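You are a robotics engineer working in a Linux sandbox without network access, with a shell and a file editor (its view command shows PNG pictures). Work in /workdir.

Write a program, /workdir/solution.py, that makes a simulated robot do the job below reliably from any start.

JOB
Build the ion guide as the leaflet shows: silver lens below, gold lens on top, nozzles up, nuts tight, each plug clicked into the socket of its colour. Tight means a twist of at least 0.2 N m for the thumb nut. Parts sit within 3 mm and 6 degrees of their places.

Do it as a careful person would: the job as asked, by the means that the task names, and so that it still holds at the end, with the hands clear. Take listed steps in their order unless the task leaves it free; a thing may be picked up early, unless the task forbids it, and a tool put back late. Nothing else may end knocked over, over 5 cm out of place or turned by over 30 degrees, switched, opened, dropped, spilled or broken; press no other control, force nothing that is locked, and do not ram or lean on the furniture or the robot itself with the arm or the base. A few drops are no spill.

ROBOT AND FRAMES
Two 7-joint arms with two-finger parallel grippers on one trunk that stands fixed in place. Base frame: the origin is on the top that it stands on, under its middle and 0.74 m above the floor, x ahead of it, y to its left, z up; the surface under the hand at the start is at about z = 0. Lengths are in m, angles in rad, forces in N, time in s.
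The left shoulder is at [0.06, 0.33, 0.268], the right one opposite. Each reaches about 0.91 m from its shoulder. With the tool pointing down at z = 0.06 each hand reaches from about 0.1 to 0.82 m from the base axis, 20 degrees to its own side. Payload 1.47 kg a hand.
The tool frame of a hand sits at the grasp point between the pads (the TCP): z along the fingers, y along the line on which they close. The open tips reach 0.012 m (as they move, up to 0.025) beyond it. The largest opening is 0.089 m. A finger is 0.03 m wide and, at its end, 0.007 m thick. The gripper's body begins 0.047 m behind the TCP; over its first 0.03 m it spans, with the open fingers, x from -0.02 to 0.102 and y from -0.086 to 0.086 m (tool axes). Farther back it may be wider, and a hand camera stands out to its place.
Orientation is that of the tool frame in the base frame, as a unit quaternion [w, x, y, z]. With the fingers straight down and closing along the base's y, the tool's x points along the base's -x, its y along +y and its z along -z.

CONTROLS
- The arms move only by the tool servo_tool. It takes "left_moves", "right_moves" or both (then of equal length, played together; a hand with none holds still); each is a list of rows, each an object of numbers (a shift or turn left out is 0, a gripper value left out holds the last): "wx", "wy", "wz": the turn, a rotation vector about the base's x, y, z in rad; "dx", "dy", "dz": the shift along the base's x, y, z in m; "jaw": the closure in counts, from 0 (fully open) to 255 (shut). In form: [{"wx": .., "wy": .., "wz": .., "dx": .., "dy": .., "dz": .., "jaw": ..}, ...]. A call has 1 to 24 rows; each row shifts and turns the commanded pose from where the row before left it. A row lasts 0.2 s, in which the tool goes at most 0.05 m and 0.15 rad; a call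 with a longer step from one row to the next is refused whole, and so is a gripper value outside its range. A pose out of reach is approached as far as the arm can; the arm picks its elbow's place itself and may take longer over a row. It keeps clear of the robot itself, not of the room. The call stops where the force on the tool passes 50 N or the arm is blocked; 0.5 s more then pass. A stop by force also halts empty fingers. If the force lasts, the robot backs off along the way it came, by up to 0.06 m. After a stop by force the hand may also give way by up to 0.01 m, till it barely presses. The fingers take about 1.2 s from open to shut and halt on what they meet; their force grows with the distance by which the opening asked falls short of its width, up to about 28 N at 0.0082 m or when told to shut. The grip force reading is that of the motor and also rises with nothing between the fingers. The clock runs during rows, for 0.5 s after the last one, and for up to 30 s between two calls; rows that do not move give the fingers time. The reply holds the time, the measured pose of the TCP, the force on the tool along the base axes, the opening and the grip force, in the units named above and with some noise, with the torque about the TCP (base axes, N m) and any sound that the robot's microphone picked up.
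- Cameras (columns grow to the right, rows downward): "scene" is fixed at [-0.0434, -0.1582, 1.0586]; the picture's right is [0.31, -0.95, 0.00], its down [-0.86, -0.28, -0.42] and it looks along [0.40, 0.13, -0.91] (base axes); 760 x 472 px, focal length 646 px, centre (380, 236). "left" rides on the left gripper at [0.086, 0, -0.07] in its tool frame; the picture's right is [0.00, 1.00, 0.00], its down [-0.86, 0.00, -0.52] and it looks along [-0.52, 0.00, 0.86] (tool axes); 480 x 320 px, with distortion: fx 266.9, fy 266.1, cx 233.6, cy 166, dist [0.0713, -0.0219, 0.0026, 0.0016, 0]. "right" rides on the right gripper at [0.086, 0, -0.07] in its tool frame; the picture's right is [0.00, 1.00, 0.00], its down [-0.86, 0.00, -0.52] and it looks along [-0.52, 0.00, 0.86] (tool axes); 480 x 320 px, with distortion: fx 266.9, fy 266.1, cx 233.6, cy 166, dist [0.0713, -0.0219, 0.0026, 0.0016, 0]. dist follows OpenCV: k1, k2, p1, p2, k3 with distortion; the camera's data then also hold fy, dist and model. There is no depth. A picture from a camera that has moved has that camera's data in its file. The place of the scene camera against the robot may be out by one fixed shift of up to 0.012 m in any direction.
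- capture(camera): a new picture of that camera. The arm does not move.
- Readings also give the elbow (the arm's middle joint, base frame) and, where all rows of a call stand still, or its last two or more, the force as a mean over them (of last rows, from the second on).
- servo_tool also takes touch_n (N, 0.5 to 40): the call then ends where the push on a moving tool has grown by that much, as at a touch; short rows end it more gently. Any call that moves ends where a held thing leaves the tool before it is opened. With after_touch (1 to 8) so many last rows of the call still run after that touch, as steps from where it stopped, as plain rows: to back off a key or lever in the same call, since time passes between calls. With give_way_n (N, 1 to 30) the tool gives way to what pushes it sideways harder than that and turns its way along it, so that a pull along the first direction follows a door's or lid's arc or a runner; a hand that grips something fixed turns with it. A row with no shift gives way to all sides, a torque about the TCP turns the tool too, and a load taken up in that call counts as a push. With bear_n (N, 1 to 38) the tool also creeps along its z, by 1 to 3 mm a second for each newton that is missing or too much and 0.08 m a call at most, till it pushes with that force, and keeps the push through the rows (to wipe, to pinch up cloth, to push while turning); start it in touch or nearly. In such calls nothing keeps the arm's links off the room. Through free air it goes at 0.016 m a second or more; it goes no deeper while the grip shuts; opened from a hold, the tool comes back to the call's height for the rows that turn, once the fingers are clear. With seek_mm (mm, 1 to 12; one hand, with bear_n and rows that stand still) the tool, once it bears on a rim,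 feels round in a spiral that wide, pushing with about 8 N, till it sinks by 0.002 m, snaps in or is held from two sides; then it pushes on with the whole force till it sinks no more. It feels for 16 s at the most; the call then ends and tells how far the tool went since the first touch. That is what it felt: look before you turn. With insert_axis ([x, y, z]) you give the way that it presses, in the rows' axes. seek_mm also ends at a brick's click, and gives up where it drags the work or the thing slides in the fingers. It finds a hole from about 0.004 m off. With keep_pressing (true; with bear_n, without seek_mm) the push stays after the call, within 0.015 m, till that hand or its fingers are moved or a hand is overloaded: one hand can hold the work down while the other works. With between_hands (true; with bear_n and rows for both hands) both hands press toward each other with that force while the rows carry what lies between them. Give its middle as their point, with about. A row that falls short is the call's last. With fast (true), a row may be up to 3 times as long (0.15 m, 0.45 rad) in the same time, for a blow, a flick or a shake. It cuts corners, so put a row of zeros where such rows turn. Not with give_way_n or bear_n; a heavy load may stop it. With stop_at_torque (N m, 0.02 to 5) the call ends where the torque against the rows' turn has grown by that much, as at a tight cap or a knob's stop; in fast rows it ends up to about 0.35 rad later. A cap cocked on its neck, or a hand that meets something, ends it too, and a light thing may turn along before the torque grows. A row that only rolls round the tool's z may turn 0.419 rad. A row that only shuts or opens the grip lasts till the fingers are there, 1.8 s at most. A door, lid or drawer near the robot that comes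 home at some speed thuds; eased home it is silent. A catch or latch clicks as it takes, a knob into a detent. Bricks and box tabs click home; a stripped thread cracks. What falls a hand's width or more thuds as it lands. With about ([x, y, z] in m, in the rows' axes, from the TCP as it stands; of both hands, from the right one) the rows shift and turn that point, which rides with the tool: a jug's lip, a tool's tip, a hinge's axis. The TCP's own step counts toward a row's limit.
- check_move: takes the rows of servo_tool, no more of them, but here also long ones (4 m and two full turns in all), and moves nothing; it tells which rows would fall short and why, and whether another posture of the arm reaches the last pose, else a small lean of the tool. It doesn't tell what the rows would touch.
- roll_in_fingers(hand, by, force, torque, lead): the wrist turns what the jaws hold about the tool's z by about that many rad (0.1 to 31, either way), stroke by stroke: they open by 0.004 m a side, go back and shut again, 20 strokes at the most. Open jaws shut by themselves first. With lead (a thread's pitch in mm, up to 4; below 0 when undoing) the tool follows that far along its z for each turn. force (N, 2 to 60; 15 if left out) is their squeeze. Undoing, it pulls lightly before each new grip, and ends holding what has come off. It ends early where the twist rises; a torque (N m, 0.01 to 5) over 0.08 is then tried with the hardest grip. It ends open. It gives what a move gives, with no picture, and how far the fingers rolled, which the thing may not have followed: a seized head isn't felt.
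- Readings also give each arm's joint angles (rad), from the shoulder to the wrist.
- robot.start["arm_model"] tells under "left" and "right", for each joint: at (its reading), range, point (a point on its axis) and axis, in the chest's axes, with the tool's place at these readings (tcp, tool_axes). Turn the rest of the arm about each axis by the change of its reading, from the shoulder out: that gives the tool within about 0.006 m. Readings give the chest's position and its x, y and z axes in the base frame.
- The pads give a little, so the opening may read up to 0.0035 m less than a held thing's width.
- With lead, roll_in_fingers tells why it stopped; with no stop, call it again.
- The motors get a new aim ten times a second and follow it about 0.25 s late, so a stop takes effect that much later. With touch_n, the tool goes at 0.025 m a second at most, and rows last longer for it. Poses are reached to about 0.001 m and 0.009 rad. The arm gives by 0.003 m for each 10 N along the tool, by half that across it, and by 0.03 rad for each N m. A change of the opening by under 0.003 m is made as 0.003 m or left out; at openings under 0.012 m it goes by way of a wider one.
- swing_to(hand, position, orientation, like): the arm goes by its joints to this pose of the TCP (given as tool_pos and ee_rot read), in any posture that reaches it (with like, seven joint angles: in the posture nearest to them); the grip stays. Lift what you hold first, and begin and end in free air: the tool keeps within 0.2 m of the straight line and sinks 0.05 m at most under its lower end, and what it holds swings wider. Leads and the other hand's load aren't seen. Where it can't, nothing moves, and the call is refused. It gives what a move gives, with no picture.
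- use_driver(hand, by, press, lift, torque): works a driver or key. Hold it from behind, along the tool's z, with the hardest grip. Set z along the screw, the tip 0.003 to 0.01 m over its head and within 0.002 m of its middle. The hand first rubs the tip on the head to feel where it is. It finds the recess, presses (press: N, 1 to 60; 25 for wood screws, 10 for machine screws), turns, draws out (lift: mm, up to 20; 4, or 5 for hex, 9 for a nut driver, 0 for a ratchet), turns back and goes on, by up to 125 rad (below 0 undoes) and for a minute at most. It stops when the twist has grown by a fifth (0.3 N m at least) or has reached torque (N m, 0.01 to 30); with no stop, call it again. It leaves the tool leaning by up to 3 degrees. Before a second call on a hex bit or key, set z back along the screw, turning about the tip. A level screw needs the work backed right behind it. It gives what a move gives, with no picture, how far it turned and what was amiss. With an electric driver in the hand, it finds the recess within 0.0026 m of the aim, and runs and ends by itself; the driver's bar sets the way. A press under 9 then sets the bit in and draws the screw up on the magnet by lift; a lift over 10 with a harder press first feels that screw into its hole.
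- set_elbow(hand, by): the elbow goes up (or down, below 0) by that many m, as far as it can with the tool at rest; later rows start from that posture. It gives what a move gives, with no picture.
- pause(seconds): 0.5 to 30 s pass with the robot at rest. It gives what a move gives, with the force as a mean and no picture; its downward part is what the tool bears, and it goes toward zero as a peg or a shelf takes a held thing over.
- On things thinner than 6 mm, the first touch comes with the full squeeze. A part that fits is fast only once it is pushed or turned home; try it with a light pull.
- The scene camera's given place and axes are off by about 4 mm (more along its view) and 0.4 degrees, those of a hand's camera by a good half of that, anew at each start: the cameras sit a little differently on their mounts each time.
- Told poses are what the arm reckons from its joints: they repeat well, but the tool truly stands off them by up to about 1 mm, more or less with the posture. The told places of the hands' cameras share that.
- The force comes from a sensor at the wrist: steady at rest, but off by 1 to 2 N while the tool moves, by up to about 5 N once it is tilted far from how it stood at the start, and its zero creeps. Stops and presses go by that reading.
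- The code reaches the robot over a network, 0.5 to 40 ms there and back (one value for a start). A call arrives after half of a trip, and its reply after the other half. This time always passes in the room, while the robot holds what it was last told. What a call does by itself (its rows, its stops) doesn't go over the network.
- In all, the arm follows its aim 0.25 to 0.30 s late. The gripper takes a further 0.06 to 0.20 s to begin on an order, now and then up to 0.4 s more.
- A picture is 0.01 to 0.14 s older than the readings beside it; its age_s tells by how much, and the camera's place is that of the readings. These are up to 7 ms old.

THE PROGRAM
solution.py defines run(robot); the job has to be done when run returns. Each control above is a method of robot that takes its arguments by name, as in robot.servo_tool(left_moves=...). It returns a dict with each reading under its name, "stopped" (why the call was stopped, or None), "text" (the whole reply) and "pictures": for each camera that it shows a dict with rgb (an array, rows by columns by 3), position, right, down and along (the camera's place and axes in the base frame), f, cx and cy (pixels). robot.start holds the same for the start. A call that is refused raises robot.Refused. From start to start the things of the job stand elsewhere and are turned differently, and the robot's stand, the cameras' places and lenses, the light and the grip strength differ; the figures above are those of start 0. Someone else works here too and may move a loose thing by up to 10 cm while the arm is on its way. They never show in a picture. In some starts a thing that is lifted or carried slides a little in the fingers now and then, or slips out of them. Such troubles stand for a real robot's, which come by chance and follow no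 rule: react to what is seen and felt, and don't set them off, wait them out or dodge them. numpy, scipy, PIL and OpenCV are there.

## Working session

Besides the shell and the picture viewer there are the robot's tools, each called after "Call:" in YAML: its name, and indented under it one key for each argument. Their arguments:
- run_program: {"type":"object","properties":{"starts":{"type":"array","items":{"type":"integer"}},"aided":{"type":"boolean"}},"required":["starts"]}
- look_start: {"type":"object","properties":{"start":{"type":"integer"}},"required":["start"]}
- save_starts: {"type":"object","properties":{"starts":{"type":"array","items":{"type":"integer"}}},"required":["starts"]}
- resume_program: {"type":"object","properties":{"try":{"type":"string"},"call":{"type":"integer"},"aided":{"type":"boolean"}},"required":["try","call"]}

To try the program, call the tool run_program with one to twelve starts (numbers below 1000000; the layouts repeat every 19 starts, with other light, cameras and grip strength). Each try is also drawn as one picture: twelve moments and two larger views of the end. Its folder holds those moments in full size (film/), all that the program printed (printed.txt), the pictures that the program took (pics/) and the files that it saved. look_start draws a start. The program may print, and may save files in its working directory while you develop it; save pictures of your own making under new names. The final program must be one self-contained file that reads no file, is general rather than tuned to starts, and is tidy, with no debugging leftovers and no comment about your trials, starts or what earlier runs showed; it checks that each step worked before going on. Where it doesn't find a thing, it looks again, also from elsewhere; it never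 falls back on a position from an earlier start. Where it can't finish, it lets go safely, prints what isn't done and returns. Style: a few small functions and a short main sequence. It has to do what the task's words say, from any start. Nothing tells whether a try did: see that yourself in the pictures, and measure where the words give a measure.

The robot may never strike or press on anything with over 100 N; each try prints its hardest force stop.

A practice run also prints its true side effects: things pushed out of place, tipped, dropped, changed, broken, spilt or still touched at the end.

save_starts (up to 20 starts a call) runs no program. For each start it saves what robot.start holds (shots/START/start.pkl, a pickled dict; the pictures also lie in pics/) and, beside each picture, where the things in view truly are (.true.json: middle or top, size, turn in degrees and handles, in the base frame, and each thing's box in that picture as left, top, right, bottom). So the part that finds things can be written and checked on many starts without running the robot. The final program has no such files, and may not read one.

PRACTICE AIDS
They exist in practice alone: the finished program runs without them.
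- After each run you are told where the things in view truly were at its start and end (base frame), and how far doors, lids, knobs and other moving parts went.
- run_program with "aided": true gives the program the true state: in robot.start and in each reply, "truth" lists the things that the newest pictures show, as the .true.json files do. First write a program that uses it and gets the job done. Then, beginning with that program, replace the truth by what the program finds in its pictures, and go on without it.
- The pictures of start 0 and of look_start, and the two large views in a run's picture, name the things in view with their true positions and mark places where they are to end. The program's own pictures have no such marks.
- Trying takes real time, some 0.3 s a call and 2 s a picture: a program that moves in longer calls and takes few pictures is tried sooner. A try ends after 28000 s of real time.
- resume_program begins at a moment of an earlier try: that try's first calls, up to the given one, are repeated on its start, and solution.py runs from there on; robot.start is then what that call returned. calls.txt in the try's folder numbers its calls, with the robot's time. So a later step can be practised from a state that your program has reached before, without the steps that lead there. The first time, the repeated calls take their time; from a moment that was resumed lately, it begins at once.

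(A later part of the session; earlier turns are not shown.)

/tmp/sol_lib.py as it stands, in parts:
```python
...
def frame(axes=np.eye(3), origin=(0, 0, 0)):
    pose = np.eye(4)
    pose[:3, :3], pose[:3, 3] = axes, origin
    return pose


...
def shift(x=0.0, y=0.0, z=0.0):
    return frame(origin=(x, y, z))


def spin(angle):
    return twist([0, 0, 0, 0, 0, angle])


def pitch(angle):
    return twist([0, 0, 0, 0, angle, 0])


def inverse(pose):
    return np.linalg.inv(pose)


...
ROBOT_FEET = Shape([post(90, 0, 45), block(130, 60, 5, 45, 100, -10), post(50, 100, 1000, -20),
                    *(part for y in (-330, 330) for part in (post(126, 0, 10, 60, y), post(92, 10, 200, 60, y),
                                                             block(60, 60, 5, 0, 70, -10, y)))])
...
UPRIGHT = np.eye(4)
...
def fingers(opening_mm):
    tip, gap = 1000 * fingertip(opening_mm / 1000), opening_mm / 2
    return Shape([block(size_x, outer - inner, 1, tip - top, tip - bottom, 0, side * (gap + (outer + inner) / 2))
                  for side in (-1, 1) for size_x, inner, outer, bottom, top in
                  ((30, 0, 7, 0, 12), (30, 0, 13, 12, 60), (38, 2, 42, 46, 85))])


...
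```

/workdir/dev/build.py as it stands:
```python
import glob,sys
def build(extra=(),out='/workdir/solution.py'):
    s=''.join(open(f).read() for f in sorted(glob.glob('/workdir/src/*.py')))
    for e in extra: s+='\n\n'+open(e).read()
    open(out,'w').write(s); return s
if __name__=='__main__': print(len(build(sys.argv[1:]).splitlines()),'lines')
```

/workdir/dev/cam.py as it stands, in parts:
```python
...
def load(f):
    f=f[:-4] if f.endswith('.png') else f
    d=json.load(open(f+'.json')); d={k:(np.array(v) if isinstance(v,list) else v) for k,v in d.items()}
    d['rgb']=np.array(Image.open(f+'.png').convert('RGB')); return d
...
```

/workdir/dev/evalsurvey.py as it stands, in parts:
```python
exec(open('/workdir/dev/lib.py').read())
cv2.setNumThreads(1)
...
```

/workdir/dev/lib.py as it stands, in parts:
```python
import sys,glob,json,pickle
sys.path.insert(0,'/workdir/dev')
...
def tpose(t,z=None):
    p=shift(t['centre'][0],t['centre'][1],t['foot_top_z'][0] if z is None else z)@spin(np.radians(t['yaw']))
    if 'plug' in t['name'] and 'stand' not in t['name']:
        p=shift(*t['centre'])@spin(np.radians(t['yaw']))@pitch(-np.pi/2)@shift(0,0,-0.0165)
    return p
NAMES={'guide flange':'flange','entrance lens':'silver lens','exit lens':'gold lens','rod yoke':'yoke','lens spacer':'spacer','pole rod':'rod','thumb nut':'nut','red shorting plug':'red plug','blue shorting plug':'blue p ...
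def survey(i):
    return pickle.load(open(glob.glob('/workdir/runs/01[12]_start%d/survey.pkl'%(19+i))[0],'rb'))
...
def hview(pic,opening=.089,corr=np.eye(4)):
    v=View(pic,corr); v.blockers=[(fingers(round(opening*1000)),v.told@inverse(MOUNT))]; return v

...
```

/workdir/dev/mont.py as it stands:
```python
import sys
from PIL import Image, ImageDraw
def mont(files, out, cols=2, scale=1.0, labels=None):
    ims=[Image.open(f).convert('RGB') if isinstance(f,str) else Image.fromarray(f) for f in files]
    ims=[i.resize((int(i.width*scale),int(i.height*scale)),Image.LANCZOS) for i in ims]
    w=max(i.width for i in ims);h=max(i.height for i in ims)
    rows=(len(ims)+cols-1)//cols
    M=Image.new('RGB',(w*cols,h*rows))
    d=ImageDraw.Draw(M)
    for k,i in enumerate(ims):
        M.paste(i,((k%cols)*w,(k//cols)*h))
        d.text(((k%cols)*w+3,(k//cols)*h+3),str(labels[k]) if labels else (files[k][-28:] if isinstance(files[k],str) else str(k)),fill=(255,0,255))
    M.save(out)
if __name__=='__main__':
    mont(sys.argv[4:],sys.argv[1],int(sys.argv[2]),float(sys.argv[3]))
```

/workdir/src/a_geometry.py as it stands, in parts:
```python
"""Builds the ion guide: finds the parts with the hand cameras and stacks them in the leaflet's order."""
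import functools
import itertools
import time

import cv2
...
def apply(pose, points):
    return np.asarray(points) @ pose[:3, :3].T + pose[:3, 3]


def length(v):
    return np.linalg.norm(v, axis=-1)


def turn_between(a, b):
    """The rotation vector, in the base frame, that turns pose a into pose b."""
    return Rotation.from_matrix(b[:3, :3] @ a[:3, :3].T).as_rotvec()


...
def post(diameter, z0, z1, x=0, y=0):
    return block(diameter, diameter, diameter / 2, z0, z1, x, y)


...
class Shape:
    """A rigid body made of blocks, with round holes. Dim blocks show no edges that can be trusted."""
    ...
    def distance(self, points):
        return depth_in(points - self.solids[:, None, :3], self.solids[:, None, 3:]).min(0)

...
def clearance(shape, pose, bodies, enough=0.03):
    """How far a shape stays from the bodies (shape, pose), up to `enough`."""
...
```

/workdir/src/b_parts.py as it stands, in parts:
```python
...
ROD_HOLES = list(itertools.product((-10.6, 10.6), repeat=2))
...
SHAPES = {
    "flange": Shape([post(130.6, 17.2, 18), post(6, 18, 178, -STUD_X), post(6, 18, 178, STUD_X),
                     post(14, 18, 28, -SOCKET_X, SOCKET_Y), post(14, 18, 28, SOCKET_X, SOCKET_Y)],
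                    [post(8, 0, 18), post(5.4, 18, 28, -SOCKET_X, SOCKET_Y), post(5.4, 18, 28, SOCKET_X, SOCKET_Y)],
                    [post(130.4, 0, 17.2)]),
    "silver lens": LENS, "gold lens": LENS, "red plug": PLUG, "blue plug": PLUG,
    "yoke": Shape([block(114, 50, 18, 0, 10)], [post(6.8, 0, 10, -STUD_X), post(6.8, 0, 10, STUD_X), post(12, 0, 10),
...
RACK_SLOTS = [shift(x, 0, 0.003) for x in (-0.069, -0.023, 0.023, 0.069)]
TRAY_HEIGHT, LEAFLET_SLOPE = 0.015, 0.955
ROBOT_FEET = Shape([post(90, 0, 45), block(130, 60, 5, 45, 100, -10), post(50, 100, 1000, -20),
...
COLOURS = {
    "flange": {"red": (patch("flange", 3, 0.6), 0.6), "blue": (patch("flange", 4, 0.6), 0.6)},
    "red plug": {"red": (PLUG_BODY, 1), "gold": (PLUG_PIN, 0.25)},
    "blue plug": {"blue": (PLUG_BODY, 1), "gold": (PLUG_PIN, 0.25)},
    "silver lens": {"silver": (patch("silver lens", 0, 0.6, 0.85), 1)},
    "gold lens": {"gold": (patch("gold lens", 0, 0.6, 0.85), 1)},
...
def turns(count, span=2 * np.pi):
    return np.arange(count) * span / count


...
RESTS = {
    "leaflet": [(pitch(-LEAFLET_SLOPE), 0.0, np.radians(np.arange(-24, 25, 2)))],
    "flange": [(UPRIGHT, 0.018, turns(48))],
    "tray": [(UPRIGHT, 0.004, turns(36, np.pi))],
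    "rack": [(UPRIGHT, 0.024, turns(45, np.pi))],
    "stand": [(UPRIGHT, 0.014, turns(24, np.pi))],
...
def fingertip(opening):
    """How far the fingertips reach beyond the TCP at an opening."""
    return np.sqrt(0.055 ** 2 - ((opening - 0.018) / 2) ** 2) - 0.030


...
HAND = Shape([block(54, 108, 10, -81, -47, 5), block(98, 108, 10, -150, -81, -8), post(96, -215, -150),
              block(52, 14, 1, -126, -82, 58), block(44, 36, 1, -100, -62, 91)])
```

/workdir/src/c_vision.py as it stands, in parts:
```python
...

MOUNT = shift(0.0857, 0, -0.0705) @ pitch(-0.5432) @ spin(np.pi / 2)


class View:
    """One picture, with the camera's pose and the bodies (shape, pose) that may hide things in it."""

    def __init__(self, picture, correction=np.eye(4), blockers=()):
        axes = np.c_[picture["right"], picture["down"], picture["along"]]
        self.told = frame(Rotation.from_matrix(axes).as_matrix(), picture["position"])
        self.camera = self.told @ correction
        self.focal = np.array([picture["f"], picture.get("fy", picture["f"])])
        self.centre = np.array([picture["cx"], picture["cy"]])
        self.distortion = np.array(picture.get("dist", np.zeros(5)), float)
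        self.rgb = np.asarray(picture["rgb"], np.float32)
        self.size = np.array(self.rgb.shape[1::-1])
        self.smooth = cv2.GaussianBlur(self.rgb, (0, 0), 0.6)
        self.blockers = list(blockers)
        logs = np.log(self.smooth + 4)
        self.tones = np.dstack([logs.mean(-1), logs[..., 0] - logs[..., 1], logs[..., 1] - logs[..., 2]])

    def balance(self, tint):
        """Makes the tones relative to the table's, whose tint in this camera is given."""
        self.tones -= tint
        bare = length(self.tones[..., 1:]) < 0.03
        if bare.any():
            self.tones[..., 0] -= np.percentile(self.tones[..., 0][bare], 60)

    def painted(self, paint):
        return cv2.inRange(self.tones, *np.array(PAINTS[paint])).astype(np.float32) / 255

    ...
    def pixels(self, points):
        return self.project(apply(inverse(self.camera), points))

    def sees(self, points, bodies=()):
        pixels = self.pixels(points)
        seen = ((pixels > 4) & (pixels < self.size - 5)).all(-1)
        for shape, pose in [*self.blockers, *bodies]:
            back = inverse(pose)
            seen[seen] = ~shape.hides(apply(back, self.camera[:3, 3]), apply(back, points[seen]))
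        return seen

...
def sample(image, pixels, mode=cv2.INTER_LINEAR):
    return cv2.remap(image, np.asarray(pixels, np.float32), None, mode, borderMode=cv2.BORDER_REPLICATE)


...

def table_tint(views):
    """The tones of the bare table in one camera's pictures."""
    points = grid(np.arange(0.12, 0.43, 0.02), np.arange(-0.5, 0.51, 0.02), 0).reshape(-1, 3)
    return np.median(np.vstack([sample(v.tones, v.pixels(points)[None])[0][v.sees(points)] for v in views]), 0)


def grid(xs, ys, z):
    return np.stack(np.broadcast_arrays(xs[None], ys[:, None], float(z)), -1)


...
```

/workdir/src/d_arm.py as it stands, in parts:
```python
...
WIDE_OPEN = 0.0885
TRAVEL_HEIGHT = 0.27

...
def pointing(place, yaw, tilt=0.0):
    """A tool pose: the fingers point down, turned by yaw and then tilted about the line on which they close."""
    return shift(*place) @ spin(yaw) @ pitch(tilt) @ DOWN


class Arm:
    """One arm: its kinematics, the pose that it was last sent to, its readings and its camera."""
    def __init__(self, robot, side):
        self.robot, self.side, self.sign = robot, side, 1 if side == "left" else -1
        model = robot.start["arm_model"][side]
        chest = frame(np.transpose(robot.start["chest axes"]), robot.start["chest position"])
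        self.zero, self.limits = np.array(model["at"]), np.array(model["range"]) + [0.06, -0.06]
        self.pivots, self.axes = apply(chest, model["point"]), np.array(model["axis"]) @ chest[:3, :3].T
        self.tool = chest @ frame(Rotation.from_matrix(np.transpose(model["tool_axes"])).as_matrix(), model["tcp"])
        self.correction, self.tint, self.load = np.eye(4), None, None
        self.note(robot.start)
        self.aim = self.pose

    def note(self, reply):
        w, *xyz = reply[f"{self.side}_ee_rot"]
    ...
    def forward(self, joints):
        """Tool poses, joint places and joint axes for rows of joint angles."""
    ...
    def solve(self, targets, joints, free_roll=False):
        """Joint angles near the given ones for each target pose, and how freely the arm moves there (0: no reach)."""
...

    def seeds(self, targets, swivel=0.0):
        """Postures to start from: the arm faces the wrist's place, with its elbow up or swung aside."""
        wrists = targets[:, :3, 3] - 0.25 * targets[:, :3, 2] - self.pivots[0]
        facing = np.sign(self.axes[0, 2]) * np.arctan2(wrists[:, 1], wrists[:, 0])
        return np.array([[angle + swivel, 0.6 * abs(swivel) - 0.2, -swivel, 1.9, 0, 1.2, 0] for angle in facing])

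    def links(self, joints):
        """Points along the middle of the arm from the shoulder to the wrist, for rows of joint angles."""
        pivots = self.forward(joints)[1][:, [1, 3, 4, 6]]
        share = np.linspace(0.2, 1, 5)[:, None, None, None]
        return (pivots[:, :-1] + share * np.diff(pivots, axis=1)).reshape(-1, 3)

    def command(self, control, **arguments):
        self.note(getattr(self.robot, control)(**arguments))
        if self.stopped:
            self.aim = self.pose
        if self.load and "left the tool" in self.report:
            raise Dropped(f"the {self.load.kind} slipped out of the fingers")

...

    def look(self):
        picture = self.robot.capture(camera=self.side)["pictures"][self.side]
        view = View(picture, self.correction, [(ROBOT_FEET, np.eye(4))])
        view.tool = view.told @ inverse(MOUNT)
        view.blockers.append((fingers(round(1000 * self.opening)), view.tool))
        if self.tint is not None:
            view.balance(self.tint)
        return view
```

```bash
cd /workdir; python - <<'E'
import re
p='src/c_vision.py'; s=open(p).read()
s=s.replace('''MOUNT = shift(0.0857, 0, -0.0705) @ pitch(-0.5432) @ spin(np.pi / 2)


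class View:
    """One picture, with the camera's pose and the bodies (shape, pose) that may hide things in it."""

    def __init__(self, picture, correction=np.eye(4), blockers=()):
        axes = np.c_[picture["right"], picture["down"], picture["along"]]
        self.told = frame(Rotation.from_matrix(axes).as_matrix(), picture["position"])
        self.camera = self.told @ correction
''','''def camera_pose(picture):
    axes = np.c_[picture["right"], picture["down"], picture["along"]]
    return frame(Rotation.from_matrix(axes).as_matrix(), picture["position"])


class View:
    """One picture, with the poses of the tool and the camera, and the bodies (shape, pose) that may hide things."""

    def __init__(self, picture, tool, mount, blockers):
        self.tool, self.camera, self.blockers = tool, tool @ mount, blockers
''').replace('''        self.blockers = list(blockers)
''','')
open(p,'w').write(s)
p='src/d_arm.py'; s=open(p).read()
s=s.replace('''        self.correction, self.tint, self.load = np.eye(4), None, None
        self.note(robot.start)
        self.aim = self.pose
''','''        self.note(robot.start)
        self.aim, self.mount = self.pose, inverse(self.pose) @ camera_pose(robot.start["pictures"][side])
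        self.tint, self.load, self.grip, self.parked = None, None, None, False
''')
s=s[:s.index('    def look(self):')]+'''    def look(self):
        self.command("pause", seconds=0.5)
        picture = self.robot.capture(camera=self.side)["pictures"][self.side]
        blockers = [(ROBOT_FEET, UPRIGHT), (fingers(round(1000 * self.opening)), self.pose)]
        view = View(picture, self.pose, self.mount, blockers)
        if self.tint is not None:
            view.balance(self.tint)
        return view
'''
open(p,'w').write(s)
p='dev/lib.py'; s=open(p).read()
s=s.replace('''    v=View(pic,corr); v.blockers=[(fingers(round(opening*1000)),v.told@inverse(MOUNT))]; return v''','''    tool=camera_pose(pic)@inverse(MOUNT); return View(pic,tool,MOUNT@corr,[(fingers(round(opening*1000)),tool)])''')
s=s.replace("FLAT=[","MOUNT = shift(0.0857, 0, -0.0705) @ pitch(-0.5432) @ spin(np.pi / 2)\nFLAT=[")
open(p,'w').write(s)
E
python - <<'E'
import pickle,json,glob
s=pickle.load(open('/workdir/shots/0/start.pkl','rb')); print(s.keys())
t=json.load(open(glob.glob('/workdir/shots/0/pics/*scene*.true.json')[0])); 
for e in (t if isinstance(t,list) else t['things']): print(e)
E
grep -h "roll\|seek\|nut" runs/009_start7/printed.txt | cut -c1-400 | head -30
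```

```text
dict_keys(['stopped', 'text', 'clock', 'left_tool_pos', 'left_ee_rot', 'left_contact_force', 'left_ft_torque', 'left_opening', 'left_finger_force', 'left_joint angles', 'left_elbow', 'right_tool_pos', 'right_ee_rot', 'right_contact_force', 'right_ft_torque', 'right_opening', 'right_finger_force', 'right_joint angles', 'right_elbow', 'chest position', 'chest axes', 'pictures', 'arm_model'])
{'name': 'guide flange', 'centre': [0.32, 0.009, 0.089], 'size': [0.132, 0.132, 0.178], 'yaw': 99.0, 'tilt': 0, 'foot_top_z': [0.0, 0.178], 'box': [312, 233, 389, 317]}
{'name': 'entrance lens', 'centre': [0.345, 0.221, 0.021], 'size': [0.114, 0.05, 0.012], 'yaw': -97.0, 'tilt': 0, 'foot_top_z': [0.015, 0.027], 'box': [211, 210, 274, 252]}
{'name': 'exit lens', 'centre': [0.424, 0.211, 0.021], 'size': [0.114, 0.05, 0.012], 'yaw': -97.0, 'tilt': 0, 'foot_top_z': [0.015, 0.027], 'box': [234, 175, 295, 215]}
{'name': 'rod yoke', 'centre': [0.178, 0.043, 0.005], 'size': [0.114, 0.05, 0.01], 'yaw': -91.0, 'tilt': 0, 'foot_top_z': [0.0, 0.01], 'box': [268, 328, 338, 374]}
{'name': 'rod yoke', 'centre': [0.182, -0.19, 0.005], 'size': [0.114, 0.05, 0.01], 'yaw': -122.0, 'tilt': 0, 'foot_top_z': [0.0, 0.01], 'box': [409, 359, 471, 426]}
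{'name': 'lens spacer', 'centre': [0.242, 0.39, 0.006], 'size': [0.017, 0.017, 0.012], 'yaw': 128.0, 'tilt': 0, 'foot_top_z': [0.0, 0.012], 'box': [126, 251, 138, 262]}
{'name': 'lens spacer', 'centre': [0.042, 0.202, 0.006], 'size': [0.017, 0.017, 0.012], 'yaw': -164.0, 'tilt': 0, 'foot_top_z': [0.0, 0.012], 'box': [173, 393, 186, 406]}
{'name': 'lens spacer', 'centre': [0.135, 0.21, 0.006], 'size': [0.017, 0.017, 0.012], 'yaw': 52.0, 'tilt': 0, 'foot_top_z': [0.0, 0.012], 'box': [194, 338, 206, 350]}
{'name': 'pole rod', 'centre': [0.38, -0.113, 0.057], 'size': [0.016, 0.016, 0.108], 'yaw': -84.0, 'tilt': 0, 'foot_top_z': [0.003, 0.111], 'box': [424, 243, 437, 271]}
{'name': 'pole rod', 'centre': [0.385, -0.159, 0.057], 'size': [0.016, 0.016, 0.108], 'yaw': -84.0, 'tilt': 0, 'foot_top_z': [0.003, 0.111], 'box': [450, 248, 465, 276]}
{'name': 'pole rod', 'centre': [0.39, -0.204, 0.057], 'size': [0.016, 0.016, 0.108], 'yaw': -84.0, 'tilt': 0, 'foot_top_z': [0.003, 0.111], 'box': [477, 254, 494, 281]}
{'name': 'pole rod', 'centre': [0.395, -0.25, 0.057], 'size': [0.016, 0.016, 0.108], 'yaw': -84.0, 'tilt': 0, 'foot_top_z': [0.003, 0.111], 'box': [504, 259, 522, 286]}
{'name': 'thumb nut', 'centre': [0.375, -0.337, 0.01], 'size': [0.027, 0.027, 0.02], 'yaw': -83.0, 'tilt': 0, 'foot_top_z': [0.0, 0.02], 'box': [546, 300, 564, 318]}
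{'name': 'thumb nut', 'centre': [0.334, -0.458, 0.01], 'size': [0.027, 0.027, 0.02], 'yaw': -26.0, 'tilt': 0, 'foot_top_z': [0.0, 0.02], 'box': [614, 344, 633, 362]}
{'name': 'red shorting plug', 'centre': [0.316, -0.391, 0.007], 'size': [0.014, 0.014, 0.033], 'yaw': 26.0, 'tilt': 90, 'foot_top_z': [0.0, 0.014], 'box': [574, 342, 586, 363]}
{'name': 'blue shorting plug', 'centre': [0.292, -0.155, 0.007], 'size': [0.014, 0.014, 0.033], 'yaw': 144.0, 'tilt': 90, 'foot_top_z': [0.0, 0.014], 'box': [429, 314, 447, 330]}
seek 68.5  [0.2735, 0.0986, 0.1216] [-0.3, -0.2, 0.0] [0.03, -0.05, 0.0] 0.0 22.0 {'the left tool went since the first touch': [-0.0001, 0.0047, -0.0803]}
seek 256.7 stopped in row 2 (right hand): it sank and bears again, or i [0.2631, 0.1033, 0.1605] [-0.4, -0.6, 0.4] [0.1, -0.03, 0.01] 0.0075 28.2 {'the right tool went since the first touch': [-0.0005, -0.0014, -0.0084]}
[('thumb nut', [0.277, 0.048, 0.178], 42.0, 2)]
roll 342.7  [0.2776, 0.0492, 0.2003] [-0.2, -0.2, -0.3] [0.04, -0.02, 0.0] 0.0405 0.1 {'fingers rolled': 12.008, 'strokes': 6}
[('thumb nut', [0.277, 0.049, 0.174], 77.0, 0)]
roll 393.7  [0.2778, 0.049, 0.1969] [-0.2, -0.1, -0.1] [0.02, -0.03, -0.01] 0.0393 0.0 {'fingers rolled': 12.008, 'strokes': 6}
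[('thumb nut', [0.277, 0.049, 0.172], 110.0, 0)]
```

```bash
cd /workdir; python - <<'E'
p='src/a_geometry.py'; s=open(p).read()
s=s.replace('import functools\nimport itertools\nimport time\n','import collections\nimport copy\nimport functools\nimport itertools\n')
open(p,'w').write(s)
p='src/c_vision.py'; s=open(p).read()
s=s.replace('''    def painted(self, paint):''','''    def behind(self, bodies):
        view = copy.copy(self)
        view.blockers = [*self.blockers, *bodies]
        return view

    def painted(self, paint):''')
s=s.replace('''def table_tint(views):''','''def paint_share(kind, pose, views):
    """How much of a thing's paint shows where it should."""
    share = 1.0
    for paint, (spots, weight) in COLOURS.get(kind, {}).items():
        points = apply(pose, spots)
        hits = np.concatenate([sample(v.painted(paint), v.pixels(points)[None])[0][v.sees(points)] for v in views])
        share *= 1 - weight + weight * hits.sum() / max(len(hits), 3)
    return share


def table_tint(views):''')
open(p,'w').write(s)
E
sed -i 's/^import sys,glob,json,pickle/import sys,glob,json,pickle,time/' dev/lib.py
cat > src/f_plan.py <<'E'


# ---------------------------------------------------------------- choosing how to hold and where to reach

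# A part's width, the height on its axis where the pads close, how far the fingertips may reach below that,
# the tilts of the hand that suit its seat (the best first) and the number of turns that leave it the same.
Hold = collections.namedtuple("Hold", "width height depths tilts symmetry")
LENS_HOLD = Hold(0.050, 0.002, (0.006, 0.001), (0.0,), 2)
PLUG_HOLD = Hold(0.014, 0.022, (0.0055,), (-0.6, 0.6, -0.8, 0.8), 24)
HOLDS = {
    "silver lens": LENS_HOLD, "gold lens": LENS_HOLD, "red plug": PLUG_HOLD, "blue plug": PLUG_HOLD,
    "yoke": Hold(0.050, 0.005, (0.0035,), (0.0,), 2),
    "spacer": Hold(0.017, 0.006, (0.0045,), (0.6, 0.8, 0.3, 0.0, -0.6, -0.8), 24),
    "rod": Hold(0.008, 0.104, (0.004,), (0.0,), 24),
    "nut": Hold(0.027, 0.014, (0.008,), (0.0, 0.3, 0.6, 0.8, -0.3, -0.6, -0.8), 24),
}
TILTS = (0.0, 0.3, -0.3, 0.6, -0.6, 0.8, -0.8, 0.97, -0.97)
SPARE_OPENING, RELEASE_OPENING = 0.014, 0.008
SHOULDERS = Shape([post(160, 200, 350, 60, y) for y in (-330, 330)])

# One way to come straight down on a part: the part's pose, the tool's poses at the top and the bottom.
Reach = collections.namedtuple("Reach", "cost arm pose grip top joints tool")


def grips(part):
    """The tool's poses, in a part's own frame, in which it can take the part as it rests; a pad's corner goes lowest."""
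    hold, across = HOLDS[part.kind], part.pose[:3, 1]
    middle = shift(*apply(part.pose, [0, 0, hold.height])) @ spin(np.arctan2(-across[0], across[1]))
    flips = (0, np.pi) if abs(part.pose[2, 2]) < 0.7 else (0,)
    for tilt, depth, flip in itertools.product(TILTS, hold.depths, flips):
        side, corner = np.copysign(1, tilt), 0.002 / np.tan(abs(tilt)) if tilt else 0.015
        yield (inverse(part.pose) @ middle @ spin(flip) @ pointing([side * corner, 0, -depth], 0, tilt)
               @ shift(side * 0.015, 0, -fingertip(hold.width)))


def alike(kind, pose):
    return np.array([pose @ spin(angle) for angle in turns(HOLDS[kind].symmetry)])


def hand_gap(tool, openings, bodies):
    """The room that is left round the hand in a pose; below zero it does not fit there."""
    jaws = [fingers(round(1000 * opening)) for opening in openings]
    lowest = [apply(tool, shape.skin)[:, 2].min() for shape in (HAND, *jaws)]
    if lowest[0] < 0.004 or min(lowest) < 0.0005:
        return -1.0
    return min(clearance(HAND, tool, bodies) - 0.004, *(clearance(shape, tool, bodies) - 0.0006 for shape in jaws))


def arm_fits(bench, arm, postures, bodies):
    points = arm.links(postures)
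    other = bench.other(arm)
    parked = other.links(other.posture(other.parking)[None])
    return (points[:, 2].min() > 0.08 and length(points[:, None] - parked).min() > 0.15
            and all(shape.distance(apply(inverse(pose), points)).min() > 0.065 for shape, pose in bodies))


def reach(bench, arm, part, poses, grip, spare, slides=(0.0,)):
    """The best way for an arm to a part in one of the poses, or None. The hand opens by `spare` there;
    where it has no room, it may stop short by one of the slides."""
    hold, bodies = HOLDS[part.kind], bench.bodies(part)
    poses = poses[(poses @ grip)[:, 2, 2] < -0.5]
    if not len(poses):
        return None
    swivels, tools = np.repeat([0, -0.7, 0.7], len(poses)), np.tile(poses @ grip, (3, 1, 1))
    tops = tools.copy()
    tops[:, 2, 3] = TRAVEL_HEIGHT + hold.height
    postures, ease = arm.descents(tops, tools, swivels)
    costs = 0.1 / np.maximum(ease, 1e-3) + np.abs(swivels) + [bench.mishaps_at(arm, tool) for tool in tools]
    best, bodies = None, [*bodies, (SHOULDERS, UPRIGHT)]
    for i in np.argsort(costs)[:np.count_nonzero(ease > 0.04)]:
        if best and best.cost < costs[i] + 0.3:
            break
        for slide in slides:
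            tool = shift(z=slide) @ tools[i]
            gap = hand_gap(tool, (hold.width, hold.width + spare), bodies)
            if gap > 0:
                cost = costs[i] + 10 * slide + max(0, 1 - gap / 0.008)
                if ((not best or cost < best.cost) and clearance(HAND, tops[i], bodies) > 0.02
                        and arm_fits(bench, arm, postures[i], bench.bodies(part)[1:])):
                    best = Reach(cost, arm, poses[i % len(poses)], grip, tops[i], postures[i, 0], tool)
                break
    return best


def transfer(bench, part, goal, options, slides=(0.0,)):
    """The best pair of reaches (taking, leaving) that brings a part to a goal pose with one of the (cost, grip)."""
    best, best_cost = None, np.inf
    for extra, grip in sorted(options, key=lambda option: option[0]):
        for arm in bench.arms:
            if best_cost < extra + 2.5:
                return best
            take = reach(bench, arm, part, alike(part.kind, part.pose), grip, SPARE_OPENING)
            leave = take and reach(bench, arm, part, alike(part.kind, goal), grip, RELEASE_OPENING, slides)
            if leave and extra + take.cost + leave.cost < best_cost:
                best, best_cost = (take, leave), extra + take.cost + leave.cost
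    return best


def way_to_seat(bench, part, seat):
    tilts, options = np.array(HOLDS[part.kind].tilts), []
    for grip in grips(part):
        misfit = np.abs(tilts - np.arctan2(grip[2, 0], -grip[2, 2]))
        if misfit.min() < 0.05:
            options.append((0.5 * misfit.argmin() + 0.01 * len(options), grip))
    free_length = STUD_TOP - 0.055 - seat[2, 3] if part.kind in ON_STUDS else 0
    return transfer(bench, part, seat, options, np.arange(0, max(free_length, 0.001), 0.008))


def free_spots(bench, part):
    """Resting poses for a part on the bare table, the roomiest and nearest to the middle first."""
    points = grid(np.arange(0.14, 0.45, 0.02), np.arange(-0.36, 0.37, 0.02), 0.005).reshape(-1, 3)
    room = np.min([shape.distance(apply(inverse(pose), points)) for shape, pose in bench.bodies(part)], 0)
    merit = np.minimum(room - part.shape.radius, 0.05) - 0.1 * length(points - [0.3, 0, 0])
    rest = RESTS[part.kind][0][0].copy()
    rest[2, 3] -= apply(rest, part.shape.skin)[:, 2].min()
    for _ in range(6):
        best = merit.argmax()
        if room[best] > part.shape.radius + 0.005:
            yield from (shift(*points[best, :2]) @ spin(angle) @ rest for angle in RESTS[part.kind][0][2][::5])
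        merit[length(points - points[best]) < 0.07] = -1


def way_round(bench, part, seat):
    """A transfer to a free spot from which the part can be taken to its seat."""
    options = [(np.arccos(-(part.pose @ grip)[2, 2].clip(-1, 1)), grip) for grip in grips(part)]
    for spot in free_spots(bench, part):
        with_part_there = bench.supposing(part, spot)
        way = way_to_seat(*with_part_there, seat) and transfer(bench, part, spot, options)
        if way:
            return way
    return None
E
python - <<'E'
p='/workdir/src/d_arm.py'; s=open(p).read()
s=s.replace("TRAVEL_HEIGHT = 0.27","TRAVEL_HEIGHT = 0.28")
s=s.replace('''    def seeds(self, targets, swivel=0.0):
        """Postures to start from: the arm faces the wrist's place, with its elbow up or swung aside."""
        wrists = targets[:, :3, 3] - 0.25 * targets[:, :3, 2] - self.pivots[0]
        facing = np.sign(self.axes[0, 2]) * np.arctan2(wrists[:, 1], wrists[:, 0])
        return np.array([[angle + swivel, 0.6 * abs(swivel) - 0.2, -swivel, 1.9, 0, 1.2, 0] for angle in facing])
''','''    def seeds(self, targets, swivels):
        """Postures to start from: the arm faces the wrist's place, with its elbow up or swung aside."""
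        wrists = targets[:, :3, 3] - 0.25 * targets[:, :3, 2] - self.pivots[0]
        facings = np.sign(self.axes[0, 2]) * np.arctan2(wrists[:, 1], wrists[:, 0])
        return np.array([[facing + swivel, 0.6 * abs(swivel) - 0.2, -swivel, 1.9, 0, 1.2, 0]
                         for facing, swivel in zip(facings, swivels)])

    def posture(self, target):
        return self.solve(target[None], self.seeds(target[None], [0]), free_roll=True)[0][0]

    def descents(self, tops, bottoms, swivels):
        """The postures along each line from a top to a bottom pose, and the least ease of motion on it."""
        steps = [self.solve(tops, self.seeds(tops, swivels), free_roll=True)]
        for share in (1 / 3, 2 / 3, 1):
            steps.append(self.solve(tops + share * (bottoms - tops), steps[-1][0]))
        postures, ease = zip(*steps)
        return np.stack(postures, 1), np.min(ease, 0)

    def lookout(self, bearing, radius, tilt=0.0, turn=0.0):
        """A pose high over the table, at a bearing (degrees, outward from straight ahead) from the arm's foot."""
        bearing = self.sign * np.radians(bearing)
        place = self.pivots[0, :2] + radius * np.array([np.cos(bearing), np.sin(bearing)])
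        return pointing([*place, 0.33], bearing + self.sign * turn + np.pi, tilt)
''')
s=s.replace('''        self.tint, self.load, self.grip, self.parked = None, None, None, False
''','''        self.parking = self.lookout(45, 0.3)
        self.tint, self.load, self.grip = None, None, None
''')
open(p,'w').write(s)
p='/workdir/src/b_parts.py'; s=open(p).read()
s=s.replace("TRAY_HEIGHT, LEAFLET_SLOPE = 0.015, 0.955","TRAY_HEIGHT, STUD_TOP, LEAFLET_SLOPE = 0.015, 0.178, 0.955\nON_STUDS = (\"silver lens\", \"gold lens\", \"yoke\", \"spacer\", \"nut\")")
open(p,'w').write(s)
E
cat > src/e_bench.py <<'E'


# ---------------------------------------------------------------- what stands where

class Thing:
    """A thing on the table; its pose is kept relative to the thing that carries it, if any."""

    def __init__(self, kind, pose, carrier=None):
        self.kind, self.shape, self.mounted = kind, SHAPES[kind], False
        self.put(pose, carrier)

    def put(self, pose, carrier=None):
        self.carrier, self.offset = carrier, inverse(carrier.pose) @ pose if carrier else pose

    @property
    def pose(self):
        return self.carrier.pose @ self.offset if self.carrier else self.offset


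class Bench:
    """The two arms, the things that were found, and the tool poses at which something went wrong."""

    def __init__(self, robot):
        self.arms = [Arm(robot, side) for side in ("left", "right")]
        self.things, self.mishaps = [], []

    def other(self, arm):
        return self.arms[arm is self.arms[0]]

    def all(self, kind, mounted=False):
        return [thing for thing in self.things if thing.kind == kind and thing.mounted == mounted]

    def bodies(self, *left_out):
        return [(ROBOT_FEET, UPRIGHT), *((t.shape, t.pose) for t in self.things if t not in left_out)]

    def supposing(self, part, pose):
        """A copy of the bench with a part in another pose, and that part."""
        bench, moved = copy.copy(self), Thing(part.kind, pose)
        bench.things = [moved if thing is part else thing for thing in self.things]
        return bench, moved

    def mishaps_at(self, arm, tool):
        return 3.0 * sum(arm is failed and length(tool[:2, 3] - pose[:2, 3]) < 0.04
                         and length(turn_between(tool, pose)) < 0.6 for failed, pose in self.mishaps)
E
cat > dev/evalplan.py <<'E'
exec(open('/workdir/dev/lib.py').read())
class R: pass
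def seats():
    L=[('red plug',shift(-.026,-.048,.019)),('blue plug',shift(.026,-.048,.019)),('silver lens',shift(z=.018))]
    L+=[('spacer',shift(x,0,.022)) for x in(-.045,.045)]+[('yoke',shift(z=.034))]+[('rod',shift(x/1000,y/1000,.035)) for x,y in ROD_HOLES]
    L+=[('yoke',shift(z=.134))]+[('spacer',shift(x,0,.144)) for x in(-.045,.045)]+[('gold lens',shift(z=.156))]+[('nut',shift(x,0,.168)) for x in(-.045,.045)]
    return L
def truth_bench(i):
    r=R(); r.start=pickle.load(open(f'/workdir/shots/{i}/start.pkl','rb')); b=Bench(r); seen=set()
    for t in survey(i)[1]:
        k=NAMES[t['name']]; p=tpose(t)
        if 'plug' in k: p=p
        if k=='leaflet': p=shift(t['centre'][0]-.0965,t['centre'][1],0)@pitch(-LEAFLET_SLOPE)
        if any(x.kind==k and length(x.pose[:3,3]-p[:3,3])<.01 for x in b.things): continue
        b.things.append(Thing(k,p))
    return b
def tl(r): return np.arctan2(r.tool[2,0],-r.tool[2,2])
if __name__=='__main__':
  for i in map(int,sys.argv[1:]):
    b=truth_bench(i); F=b.all('flange')[0]; out=[]; t0=time.time()
    for kind,s in seats():
        seat=F.pose@s; P=b.all(kind)
        if not P: out.append(kind+' NOT IN TRUTH'); continue
        p=P[0]; txt=kind[:3]+':'
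        w=way_to_seat(b,p,seat)
        if not w:
            w=way_round(b,p,seat)
            if w: txt+='via(%s%.1f c%.1f)'%(w[0].arm.side[0],tl(w[0]),w[0].cost); p.put(w[1].pose); w=way_to_seat(b,p,seat)
        if w: txt+='%s%.1f c%.1f+%.1f s%d'%(w[0].arm.side[0],tl(w[0]),w[0].cost,w[1].cost,1000*(w[1].tool-w[1].pose@w[1].grip)[2,3]+.5)
        else: txt+='FAIL at %s'%np.round(p.pose[:2,3],3)
        p.put(seat,F); p.mounted=True; out.append(txt)
    print(i,'%.0fs'%(time.time()-t0),' | '.join(out),flush=True)
E
python dev/evalplan.py 0 7 4
```

```text
0 51s red:via(r-0.0 c1.8)r1.0 c0.9+1.1 s0 | blu:via(l-0.0 c1.3)r1.0 c0.9+1.2 s0 | sil:FAIL at [0.345 0.221] | spa:l0.8 c2.2+1.9 s40 | spa:r0.6 c1.1+2.0 s80 | yok:FAIL at [0.178 0.043] | rod:l-0.0 c1.3+0.9 s0 | rod:r-0.0 c0.8+1.8 s0 | rod:r-0.0 c0.8+1.8 s0 | rod:r-0.0 c0.7+1.8 s0 | yok:l-0.0 c1.0+1.0 s0 | spa:r0.8 c0.8+1.7 s0 | spa:r0.6 c0.9+1.7 s0 | gol:l-0.0 c1.1+0.8 s0 | nut:r-0.0 c1.2+0.7 s0 | nut:r-0.0 c1.2+0.8 s0
7 45s red:via(r-0.0 c1.0)l1.0 c1.7+1.0 s0 | blu:r1.0 c1.5+1.2 s0 | sil:FAIL at [0.331 0.292] | spa:l0.6 c0.8+2.0 s80 | spa:r0.6 c1.2+2.0 s80 | yok:FAIL at [0.276 0.515] | rod:l-0.0 c1.1+0.7 s0 | rod:r-0.0 c0.8+1.9 s0 | rod:r-0.0 c0.8+2.0 s0 | rod:r-0.0 c0.7+2.0 s0 | yok:l-0.0 c1.3+0.9 s0 | spa:r0.6 c1.2+1.7 s0 | spa:l0.6 c1.4+1.6 s0 | gol:l-0.0 c1.2+0.8 s0 | nut:r-0.0 c1.2+0.8 s0 | nut:r-0.0 c1.0+0.9 s0
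4 56s red:via(r0.3 c1.3)l0.8 c1.1+1.4 s0 | blu:via(r-0.0 c0.9)l0.8 c1.1+1.4 s0 | sil:FAIL at [0.345 0.128] | spa:r0.6 c0.9+2.0 s80 | spa:r0.6 c0.9+2.0 s80 | yok:FAIL at [ 0.115 -0.087] | rod:r-0.0 c0.7+0.7 s0 | rod:r-0.0 c0.7+1.7 s0 | rod:r-0.0 c0.7+1.7 s0 | rod:r-0.0 c0.7+1.7 s0 | yok:FAIL at [ 0.037 -0.447] | spa:r0.6 c0.8+1.7 s0 | spa:r0.6 c1.1+1.6 s0 | gol:l-0.0 c1.4+1.0 s0 | nut:r0.3 c1.2+0.7 s0 | nut:r0.8 c2.3+0.8 s0
```

```bash
cd /workdir; sed -i 's/pivots = self.forward(joints)\[1\]\[:, \[1, 3, 4, 6\]\]/pivots = self.forward(joints)[1][:, [1, 3, 4, 5]]/' src/d_arm.py; python -m cProfile -s tottime dev/evalplan.py 0 2>&1 | head -30; python - <<'E'
exec(open('/workdir/dev/lib.py').read())
class R: pass
r=R(); r.start=pickle.load(open(f'/workdir/shots/0/start.pkl','rb')); a=Arm(r,'left')
P=pointing([.4,.33,.1],np.pi); q=a.posture(P); print(q); print(a.forward(q[None])[1][0]); print(a.limits)
E
```

```text
0 15s red:via(r-0.0 c1.8)r1.0 c0.9+1.1 s0 | blu:via(l-0.0 c1.3)r1.0 c0.9+1.2 s0 | sil:l-0.0 c1.3+2.0 s72 | spa:l0.8 c2.2+1.9 s40 | spa:r0.6 c1.1+2.0 s80 | yok:r-0.0 c1.1+1.8 s48 | rod:l-0.0 c1.3+0.9 s0 | rod:r-0.0 c0.8+1.8 s0 | rod:r-0.0 c0.8+1.8 s0 | rod:r-0.0 c0.7+1.8 s0 | yok:l-0.0 c1.0+1.0 s0 | spa:r0.6 c1.0+1.7 s0 | spa:r0.6 c0.9+1.7 s0 | gol:l-0.0 c1.1+0.8 s0 | nut:r-0.0 c1.2+0.7 s0 | nut:r-0.0 c1.2+0.8 s0
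         7242683 function calls (7225278 primitive calls) in 15.691 seconds

   Ordered by: internal time

   ncalls  tottime  percall  cumtime  percall filename:lineno(function)
     5332    1.643    0.000    2.810    0.001 sol_lib.py:518(forward)
     3919    1.371    0.000    7.600    0.002 sol_lib.py:147(clearance)
    44066    1.367    0.000    1.367    0.000 sol_lib.py:107(depth_in)
   130609    1.157    0.000    1.181    0.000 sol_lib.py:42(apply)
   254790    1.114    0.000    1.114    0.000 {method 'reduce' of 'numpy.ufunc' objects}
      480    1.088    0.002    6.575    0.014 sol_lib.py:530(solve)
   105342    0.757    0.000    1.669    0.000 _linalg.py:557(inv)
     5192    0.671    0.000    0.759    0.000 _linalg.py:1689(svd)
    88356    0.445    0.000    0.739    0.000 _linalg.py:2623(norm)
    44066    0.357    0.000    1.869    0.000 sol_lib.py:131(distance)
    43577    0.301    0.000    0.542    0.000 _shape_base_impl.py:1211(tile)
     5192    0.203    0.000    0.389    0.000 numeric.py:2373(isclose)
     4896    0.199    0.000    0.287    0.000 _linalg.py:382(solve)
    57834    0.198    0.000    0.275    0.000 _twodim_base_impl.py:176(eye)
     5188    0.185    0.000    0.498    0.000 numeric.py:1556(cross)
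   121102    0.174    0.000    0.358    0.000 _linalg.py:207(_commonType)
    37326    0.170    0.000    0.222    0.000 numeric.py:910(outer)
    11041    0.160    0.000    0.179    0.000 shape_base.py:380(stack)
     5736    0.127    0.000    0.165    0.000 _index_tricks_impl.py:344(__getitem__)
    88356    0.120    0.000    0.875    0.000 sol_lib.py:46(length)
   121105    0.120    0.000    0.255    0.000 _ufunc_config.py:448(__enter__)
   105342    0.110    0.000    1.797    0.000 sol_lib.py:38(inverse)
    31128    0.104    0.000    0.159    0.000 numeric.py:1420(normalize_axis_tuple)
     5192    0.097    0.000    0.136    0.000 _linalg.py:2380(det)
[-0.0006 -0.214  -0.0002  2.6796 -0.0001  0.676  -0.0003]
[[ 0.0601  0.3299  0.2679]
 [ 0.0601  0.3299  0.2679]
 [-0.0022  0.3299  0.5543]
 [ 0.0492  0.3299  0.5654]
 [ 0.3239  0.33    0.3467]
 [ 0.3239  0.33    0.3467]
 [ 0.3999  0.33    0.2497]]
[[-2.9943  2.9943]
 [-1.9646  1.9995]
 [-2.9943  2.9943]
 [ 0.0076  3.0991]
 [-2.9943  2.9943]
 [-1.5981  3.0467]
 [-2.9943  2.9943]]
```

```bash
cd /workdir; sed -i 's/(0.0045,), (0.6, 0.8, 0.3, 0.0, -0.6, -0.8), 24)/(0.0045,), (0.8, 0.6, 0.3, 0.0, -0.6, -0.8), 24)/' src/f_plan.py; export OMP_NUM_THREADS=1 OPENBLAS_NUM_THREADS=1; (python dev/evalplan.py 0 1 2 3 4 5 6 7 8 9 > /tmp/p1.txt &  python dev/evalplan.py 10 11 12 13 14 15 16 17 18 > /tmp/p2.txt; wait); cat /tmp/p1.txt /tmp/p2.txt | python -c "
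import sys,re
for l in sys.stdin:
    P=l.strip().split(' | '); h=P[0].split()[:2]; P[0]=' '.join(P[0].split()[2:])
    print(*h,[p for p in P if 'FAIL' in p or 'via' in p or 'NOT' in p or max(map(float,re.findall(r'[c+](\d+\.\d)',p)))>2.4])
"
```

```text
0 9s ['red:via(r-0.0 c1.8)r1.0 c0.9+1.1 s0', 'blu:via(l-0.0 c1.3)r1.0 c0.9+1.2 s0']
1 15s ['red:via(r-0.6 c0.9)r1.0 c0.9+1.0 s0', 'blu:via(l-0.0 c1.4)r1.0 c0.9+1.0 s0', 'yok:via(l-0.6 c0.7)r-0.0 c0.9+1.8 s48', 'yok:via(r0.8 c2.0)l-0.0 c1.2+1.0 s0']
2 7s ['red:via(r-0.3 c0.8)l1.0 c1.8+1.0 s0', 'yok:via(l0.3 c1.3)l-0.0 c0.9+1.8 s48']
3 7s []
4 35s ['red:via(r0.3 c1.3)l0.8 c1.1+1.4 s0', 'blu:via(r-0.0 c0.9)l0.8 c1.1+1.4 s0', 'yok:FAIL at [ 0.037 -0.447]']
5 9s ['red:via(r-0.3 c1.7)r1.0 c1.2+1.4 s0', 'blu:via(r-0.0 c1.4)l1.0 c1.2+1.2 s0']
6 13s ['red:via(r0.6 c1.5)l1.0 c2.2+1.0 s0', 'yok:via(l-0.3 c0.7)r-0.0 c1.0+1.7 s48']
7 12s ['red:via(r-0.0 c1.0)l1.0 c1.7+1.0 s0']
8 36s ['yok:FAIL at [ 0.099 -0.036]']
9 7s ['blu:via(l-0.0 c1.3)l1.0 c0.9+1.0 s0', 'yok:via(r-0.6 c0.8)l-0.0 c1.0+1.0 s0']
10 39s ['blu:via(r-0.0 c1.5)l1.0 c2.5+1.1 s0', 'yok:FAIL at [0.17  0.287]']
11 7s ['red:via(r-0.0 c0.9)l1.0 c1.9+1.0 s0', 'yok:via(l-0.6 c0.7)l-0.0 c0.9+1.9 s48']
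12 8s ['red:via(r-0.0 c1.6)l1.0 c1.5+1.1 s0', 'blu:r1.0 c2.6+1.0 s0']
13 6s ['red:via(l-0.0 c0.9)l1.0 c1.1+1.0 s0', 'blu:via(l-0.0 c1.1)l1.0 c1.1+1.1 s0']
14 13s ['red:via(r1.0 c2.5)l0.8 c2.0+1.7 s0', 'sil:l-0.0 c2.5+2.1 s72']
15 33s ['red:FAIL at [ 0.569 -0.371]', 'blu:via(l0.6 c1.2)r1.0 c0.9+1.0 s0', 'yok:via(l-0.3 c0.9)l-0.0 c1.0+1.2 s0']
16 29s ['red:FAIL at [ 0.181 -0.295]', 'blu:via(l-0.0 c1.3)r0.8 c1.7+1.3 s0']
17 36s ['red:FAIL at [ 0.454 -0.348]', 'yok:via(l0.3 c1.6)l-0.0 c1.2+1.3 s0']
18 6s ['red:r0.8 c2.6+1.3 s0', 'yok:via(r0.3 c1.4)r-0.0 c1.1+1.0 s0']
```

```bash
cd /workdir; cat > /tmp/t.py <<'E'
__name__='x'
exec(open('/workdir/dev/evalplan.py').read())
ims=[]
for i,kind,xy in ((4,'yoke',(.037,-.447)),(8,'yoke',(.099,-.036)),(10,'yoke',(.17,.287)),(15,'red plug',(.569,-.371)),(16,'red plug',(.181,-.295)),(17,'red plug',(.454,-.348))):
    b=truth_bench(i); p=min(b.all(kind),key=lambda t:length(t.pose[:2,3]-xy))
    print(i,kind,p.pose[:3,3],'yaw',np.degrees(np.arctan2(-p.pose[0,1],p.pose[1,1])))
    for g in grips(p):
        tool=p.pose@g; s='  tilt %.2f gap %.4f %.4f'%(np.arctan2(tool[2,0],-tool[2,2]),*[hand_gap(q@g,(HOLDS[kind].width,HOLDS[kind].width+.014),b.bodies(p)+[(SHOULDERS,UPRIGHT)]) for q in (p.pose,p.pose@spin(np.pi))])
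        for a in b.arms:
            r=reach(b,a,p,alike(kind,p.pose),g,.014); s+=' %s'%(r and round(r.cost,1))
        if 'None None' not in s or kind=='yoke': print(s)
    im=np.zeros((400,400,3),np.uint8)+255
    for sh,po in b.bodies():
        P=apply(po,sh.skin); P=P[P[:,2]<.3]
        for q in P: cv2.circle(im,(int(200-(q[1]-xy[1])*800),int(200-(q[0]-xy[0])*800)),1,(255,0,0) if sh is p.shape else (0,0,0),-1)
    ims.append(im)
mont(ims,'/workdir/dev/m1.png',3)
E
python /tmp/t.py
```

```text
4 yoke [ 0.037 -0.447  0.   ] yaw -25.000000000000004
  tilt -0.00 gap -0.0127 -0.0127 None None
  tilt 0.30 gap -0.0010 -0.0138 None None
  tilt -0.30 gap -0.0138 -0.0010 None None
  tilt 0.60 gap 0.0061 -0.0048 None None
  tilt -0.60 gap -0.0048 0.0061 None None
  tilt 0.80 gap 0.0132 -0.0098 None None
  tilt -0.80 gap -1.0000 -1.0000 None None
  tilt 0.97 gap 0.0175 -0.0124 None None
  tilt -0.97 gap -1.0000 -1.0000 None None
8 yoke [ 0.099 -0.036  0.   ] yaw 82.0
  tilt -0.00 gap -0.0197 -0.0235 None None
  tilt 0.30 gap -0.0256 -0.0142 None None
  tilt -0.30 gap -0.0136 -0.0244 None None
  tilt 0.60 gap -0.0254 -0.0029 None None
  tilt -0.60 gap -0.0029 -0.0239 None None
  tilt 0.80 gap -0.0256 0.0031 None None
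  tilt -0.80 gap -1.0000 -1.0000 None None
  tilt 0.97 gap -0.0199 0.0068 None None
  tilt -0.97 gap -1.0000 -1.0000 None None
10 yoke [0.17  0.287 0.   ] yaw 67.0
  tilt -0.00 gap -0.0139 -0.0138 None None
  tilt 0.30 gap -0.0025 -0.0045 None None
  tilt -0.30 gap -0.0045 -0.0025 None None
  tilt 0.60 gap -0.0020 -0.0025 None None
  tilt -0.60 gap -0.0025 -0.0020 None None
  tilt 0.80 gap 0.0008 -0.0010 None None
  tilt -0.80 gap -1.0000 -1.0000 None None
  tilt 0.97 gap 0.0048 0.0018 None None
  tilt -0.97 gap -1.0000 -1.0000 None None
15 red plug [ 0.5692 -0.3709  0.007 ] yaw 11.0
16 red plug [ 0.1815 -0.2949  0.007 ] yaw -46.0
17 red plug [ 0.4535 -0.3478  0.007 ] yaw -139.0
```

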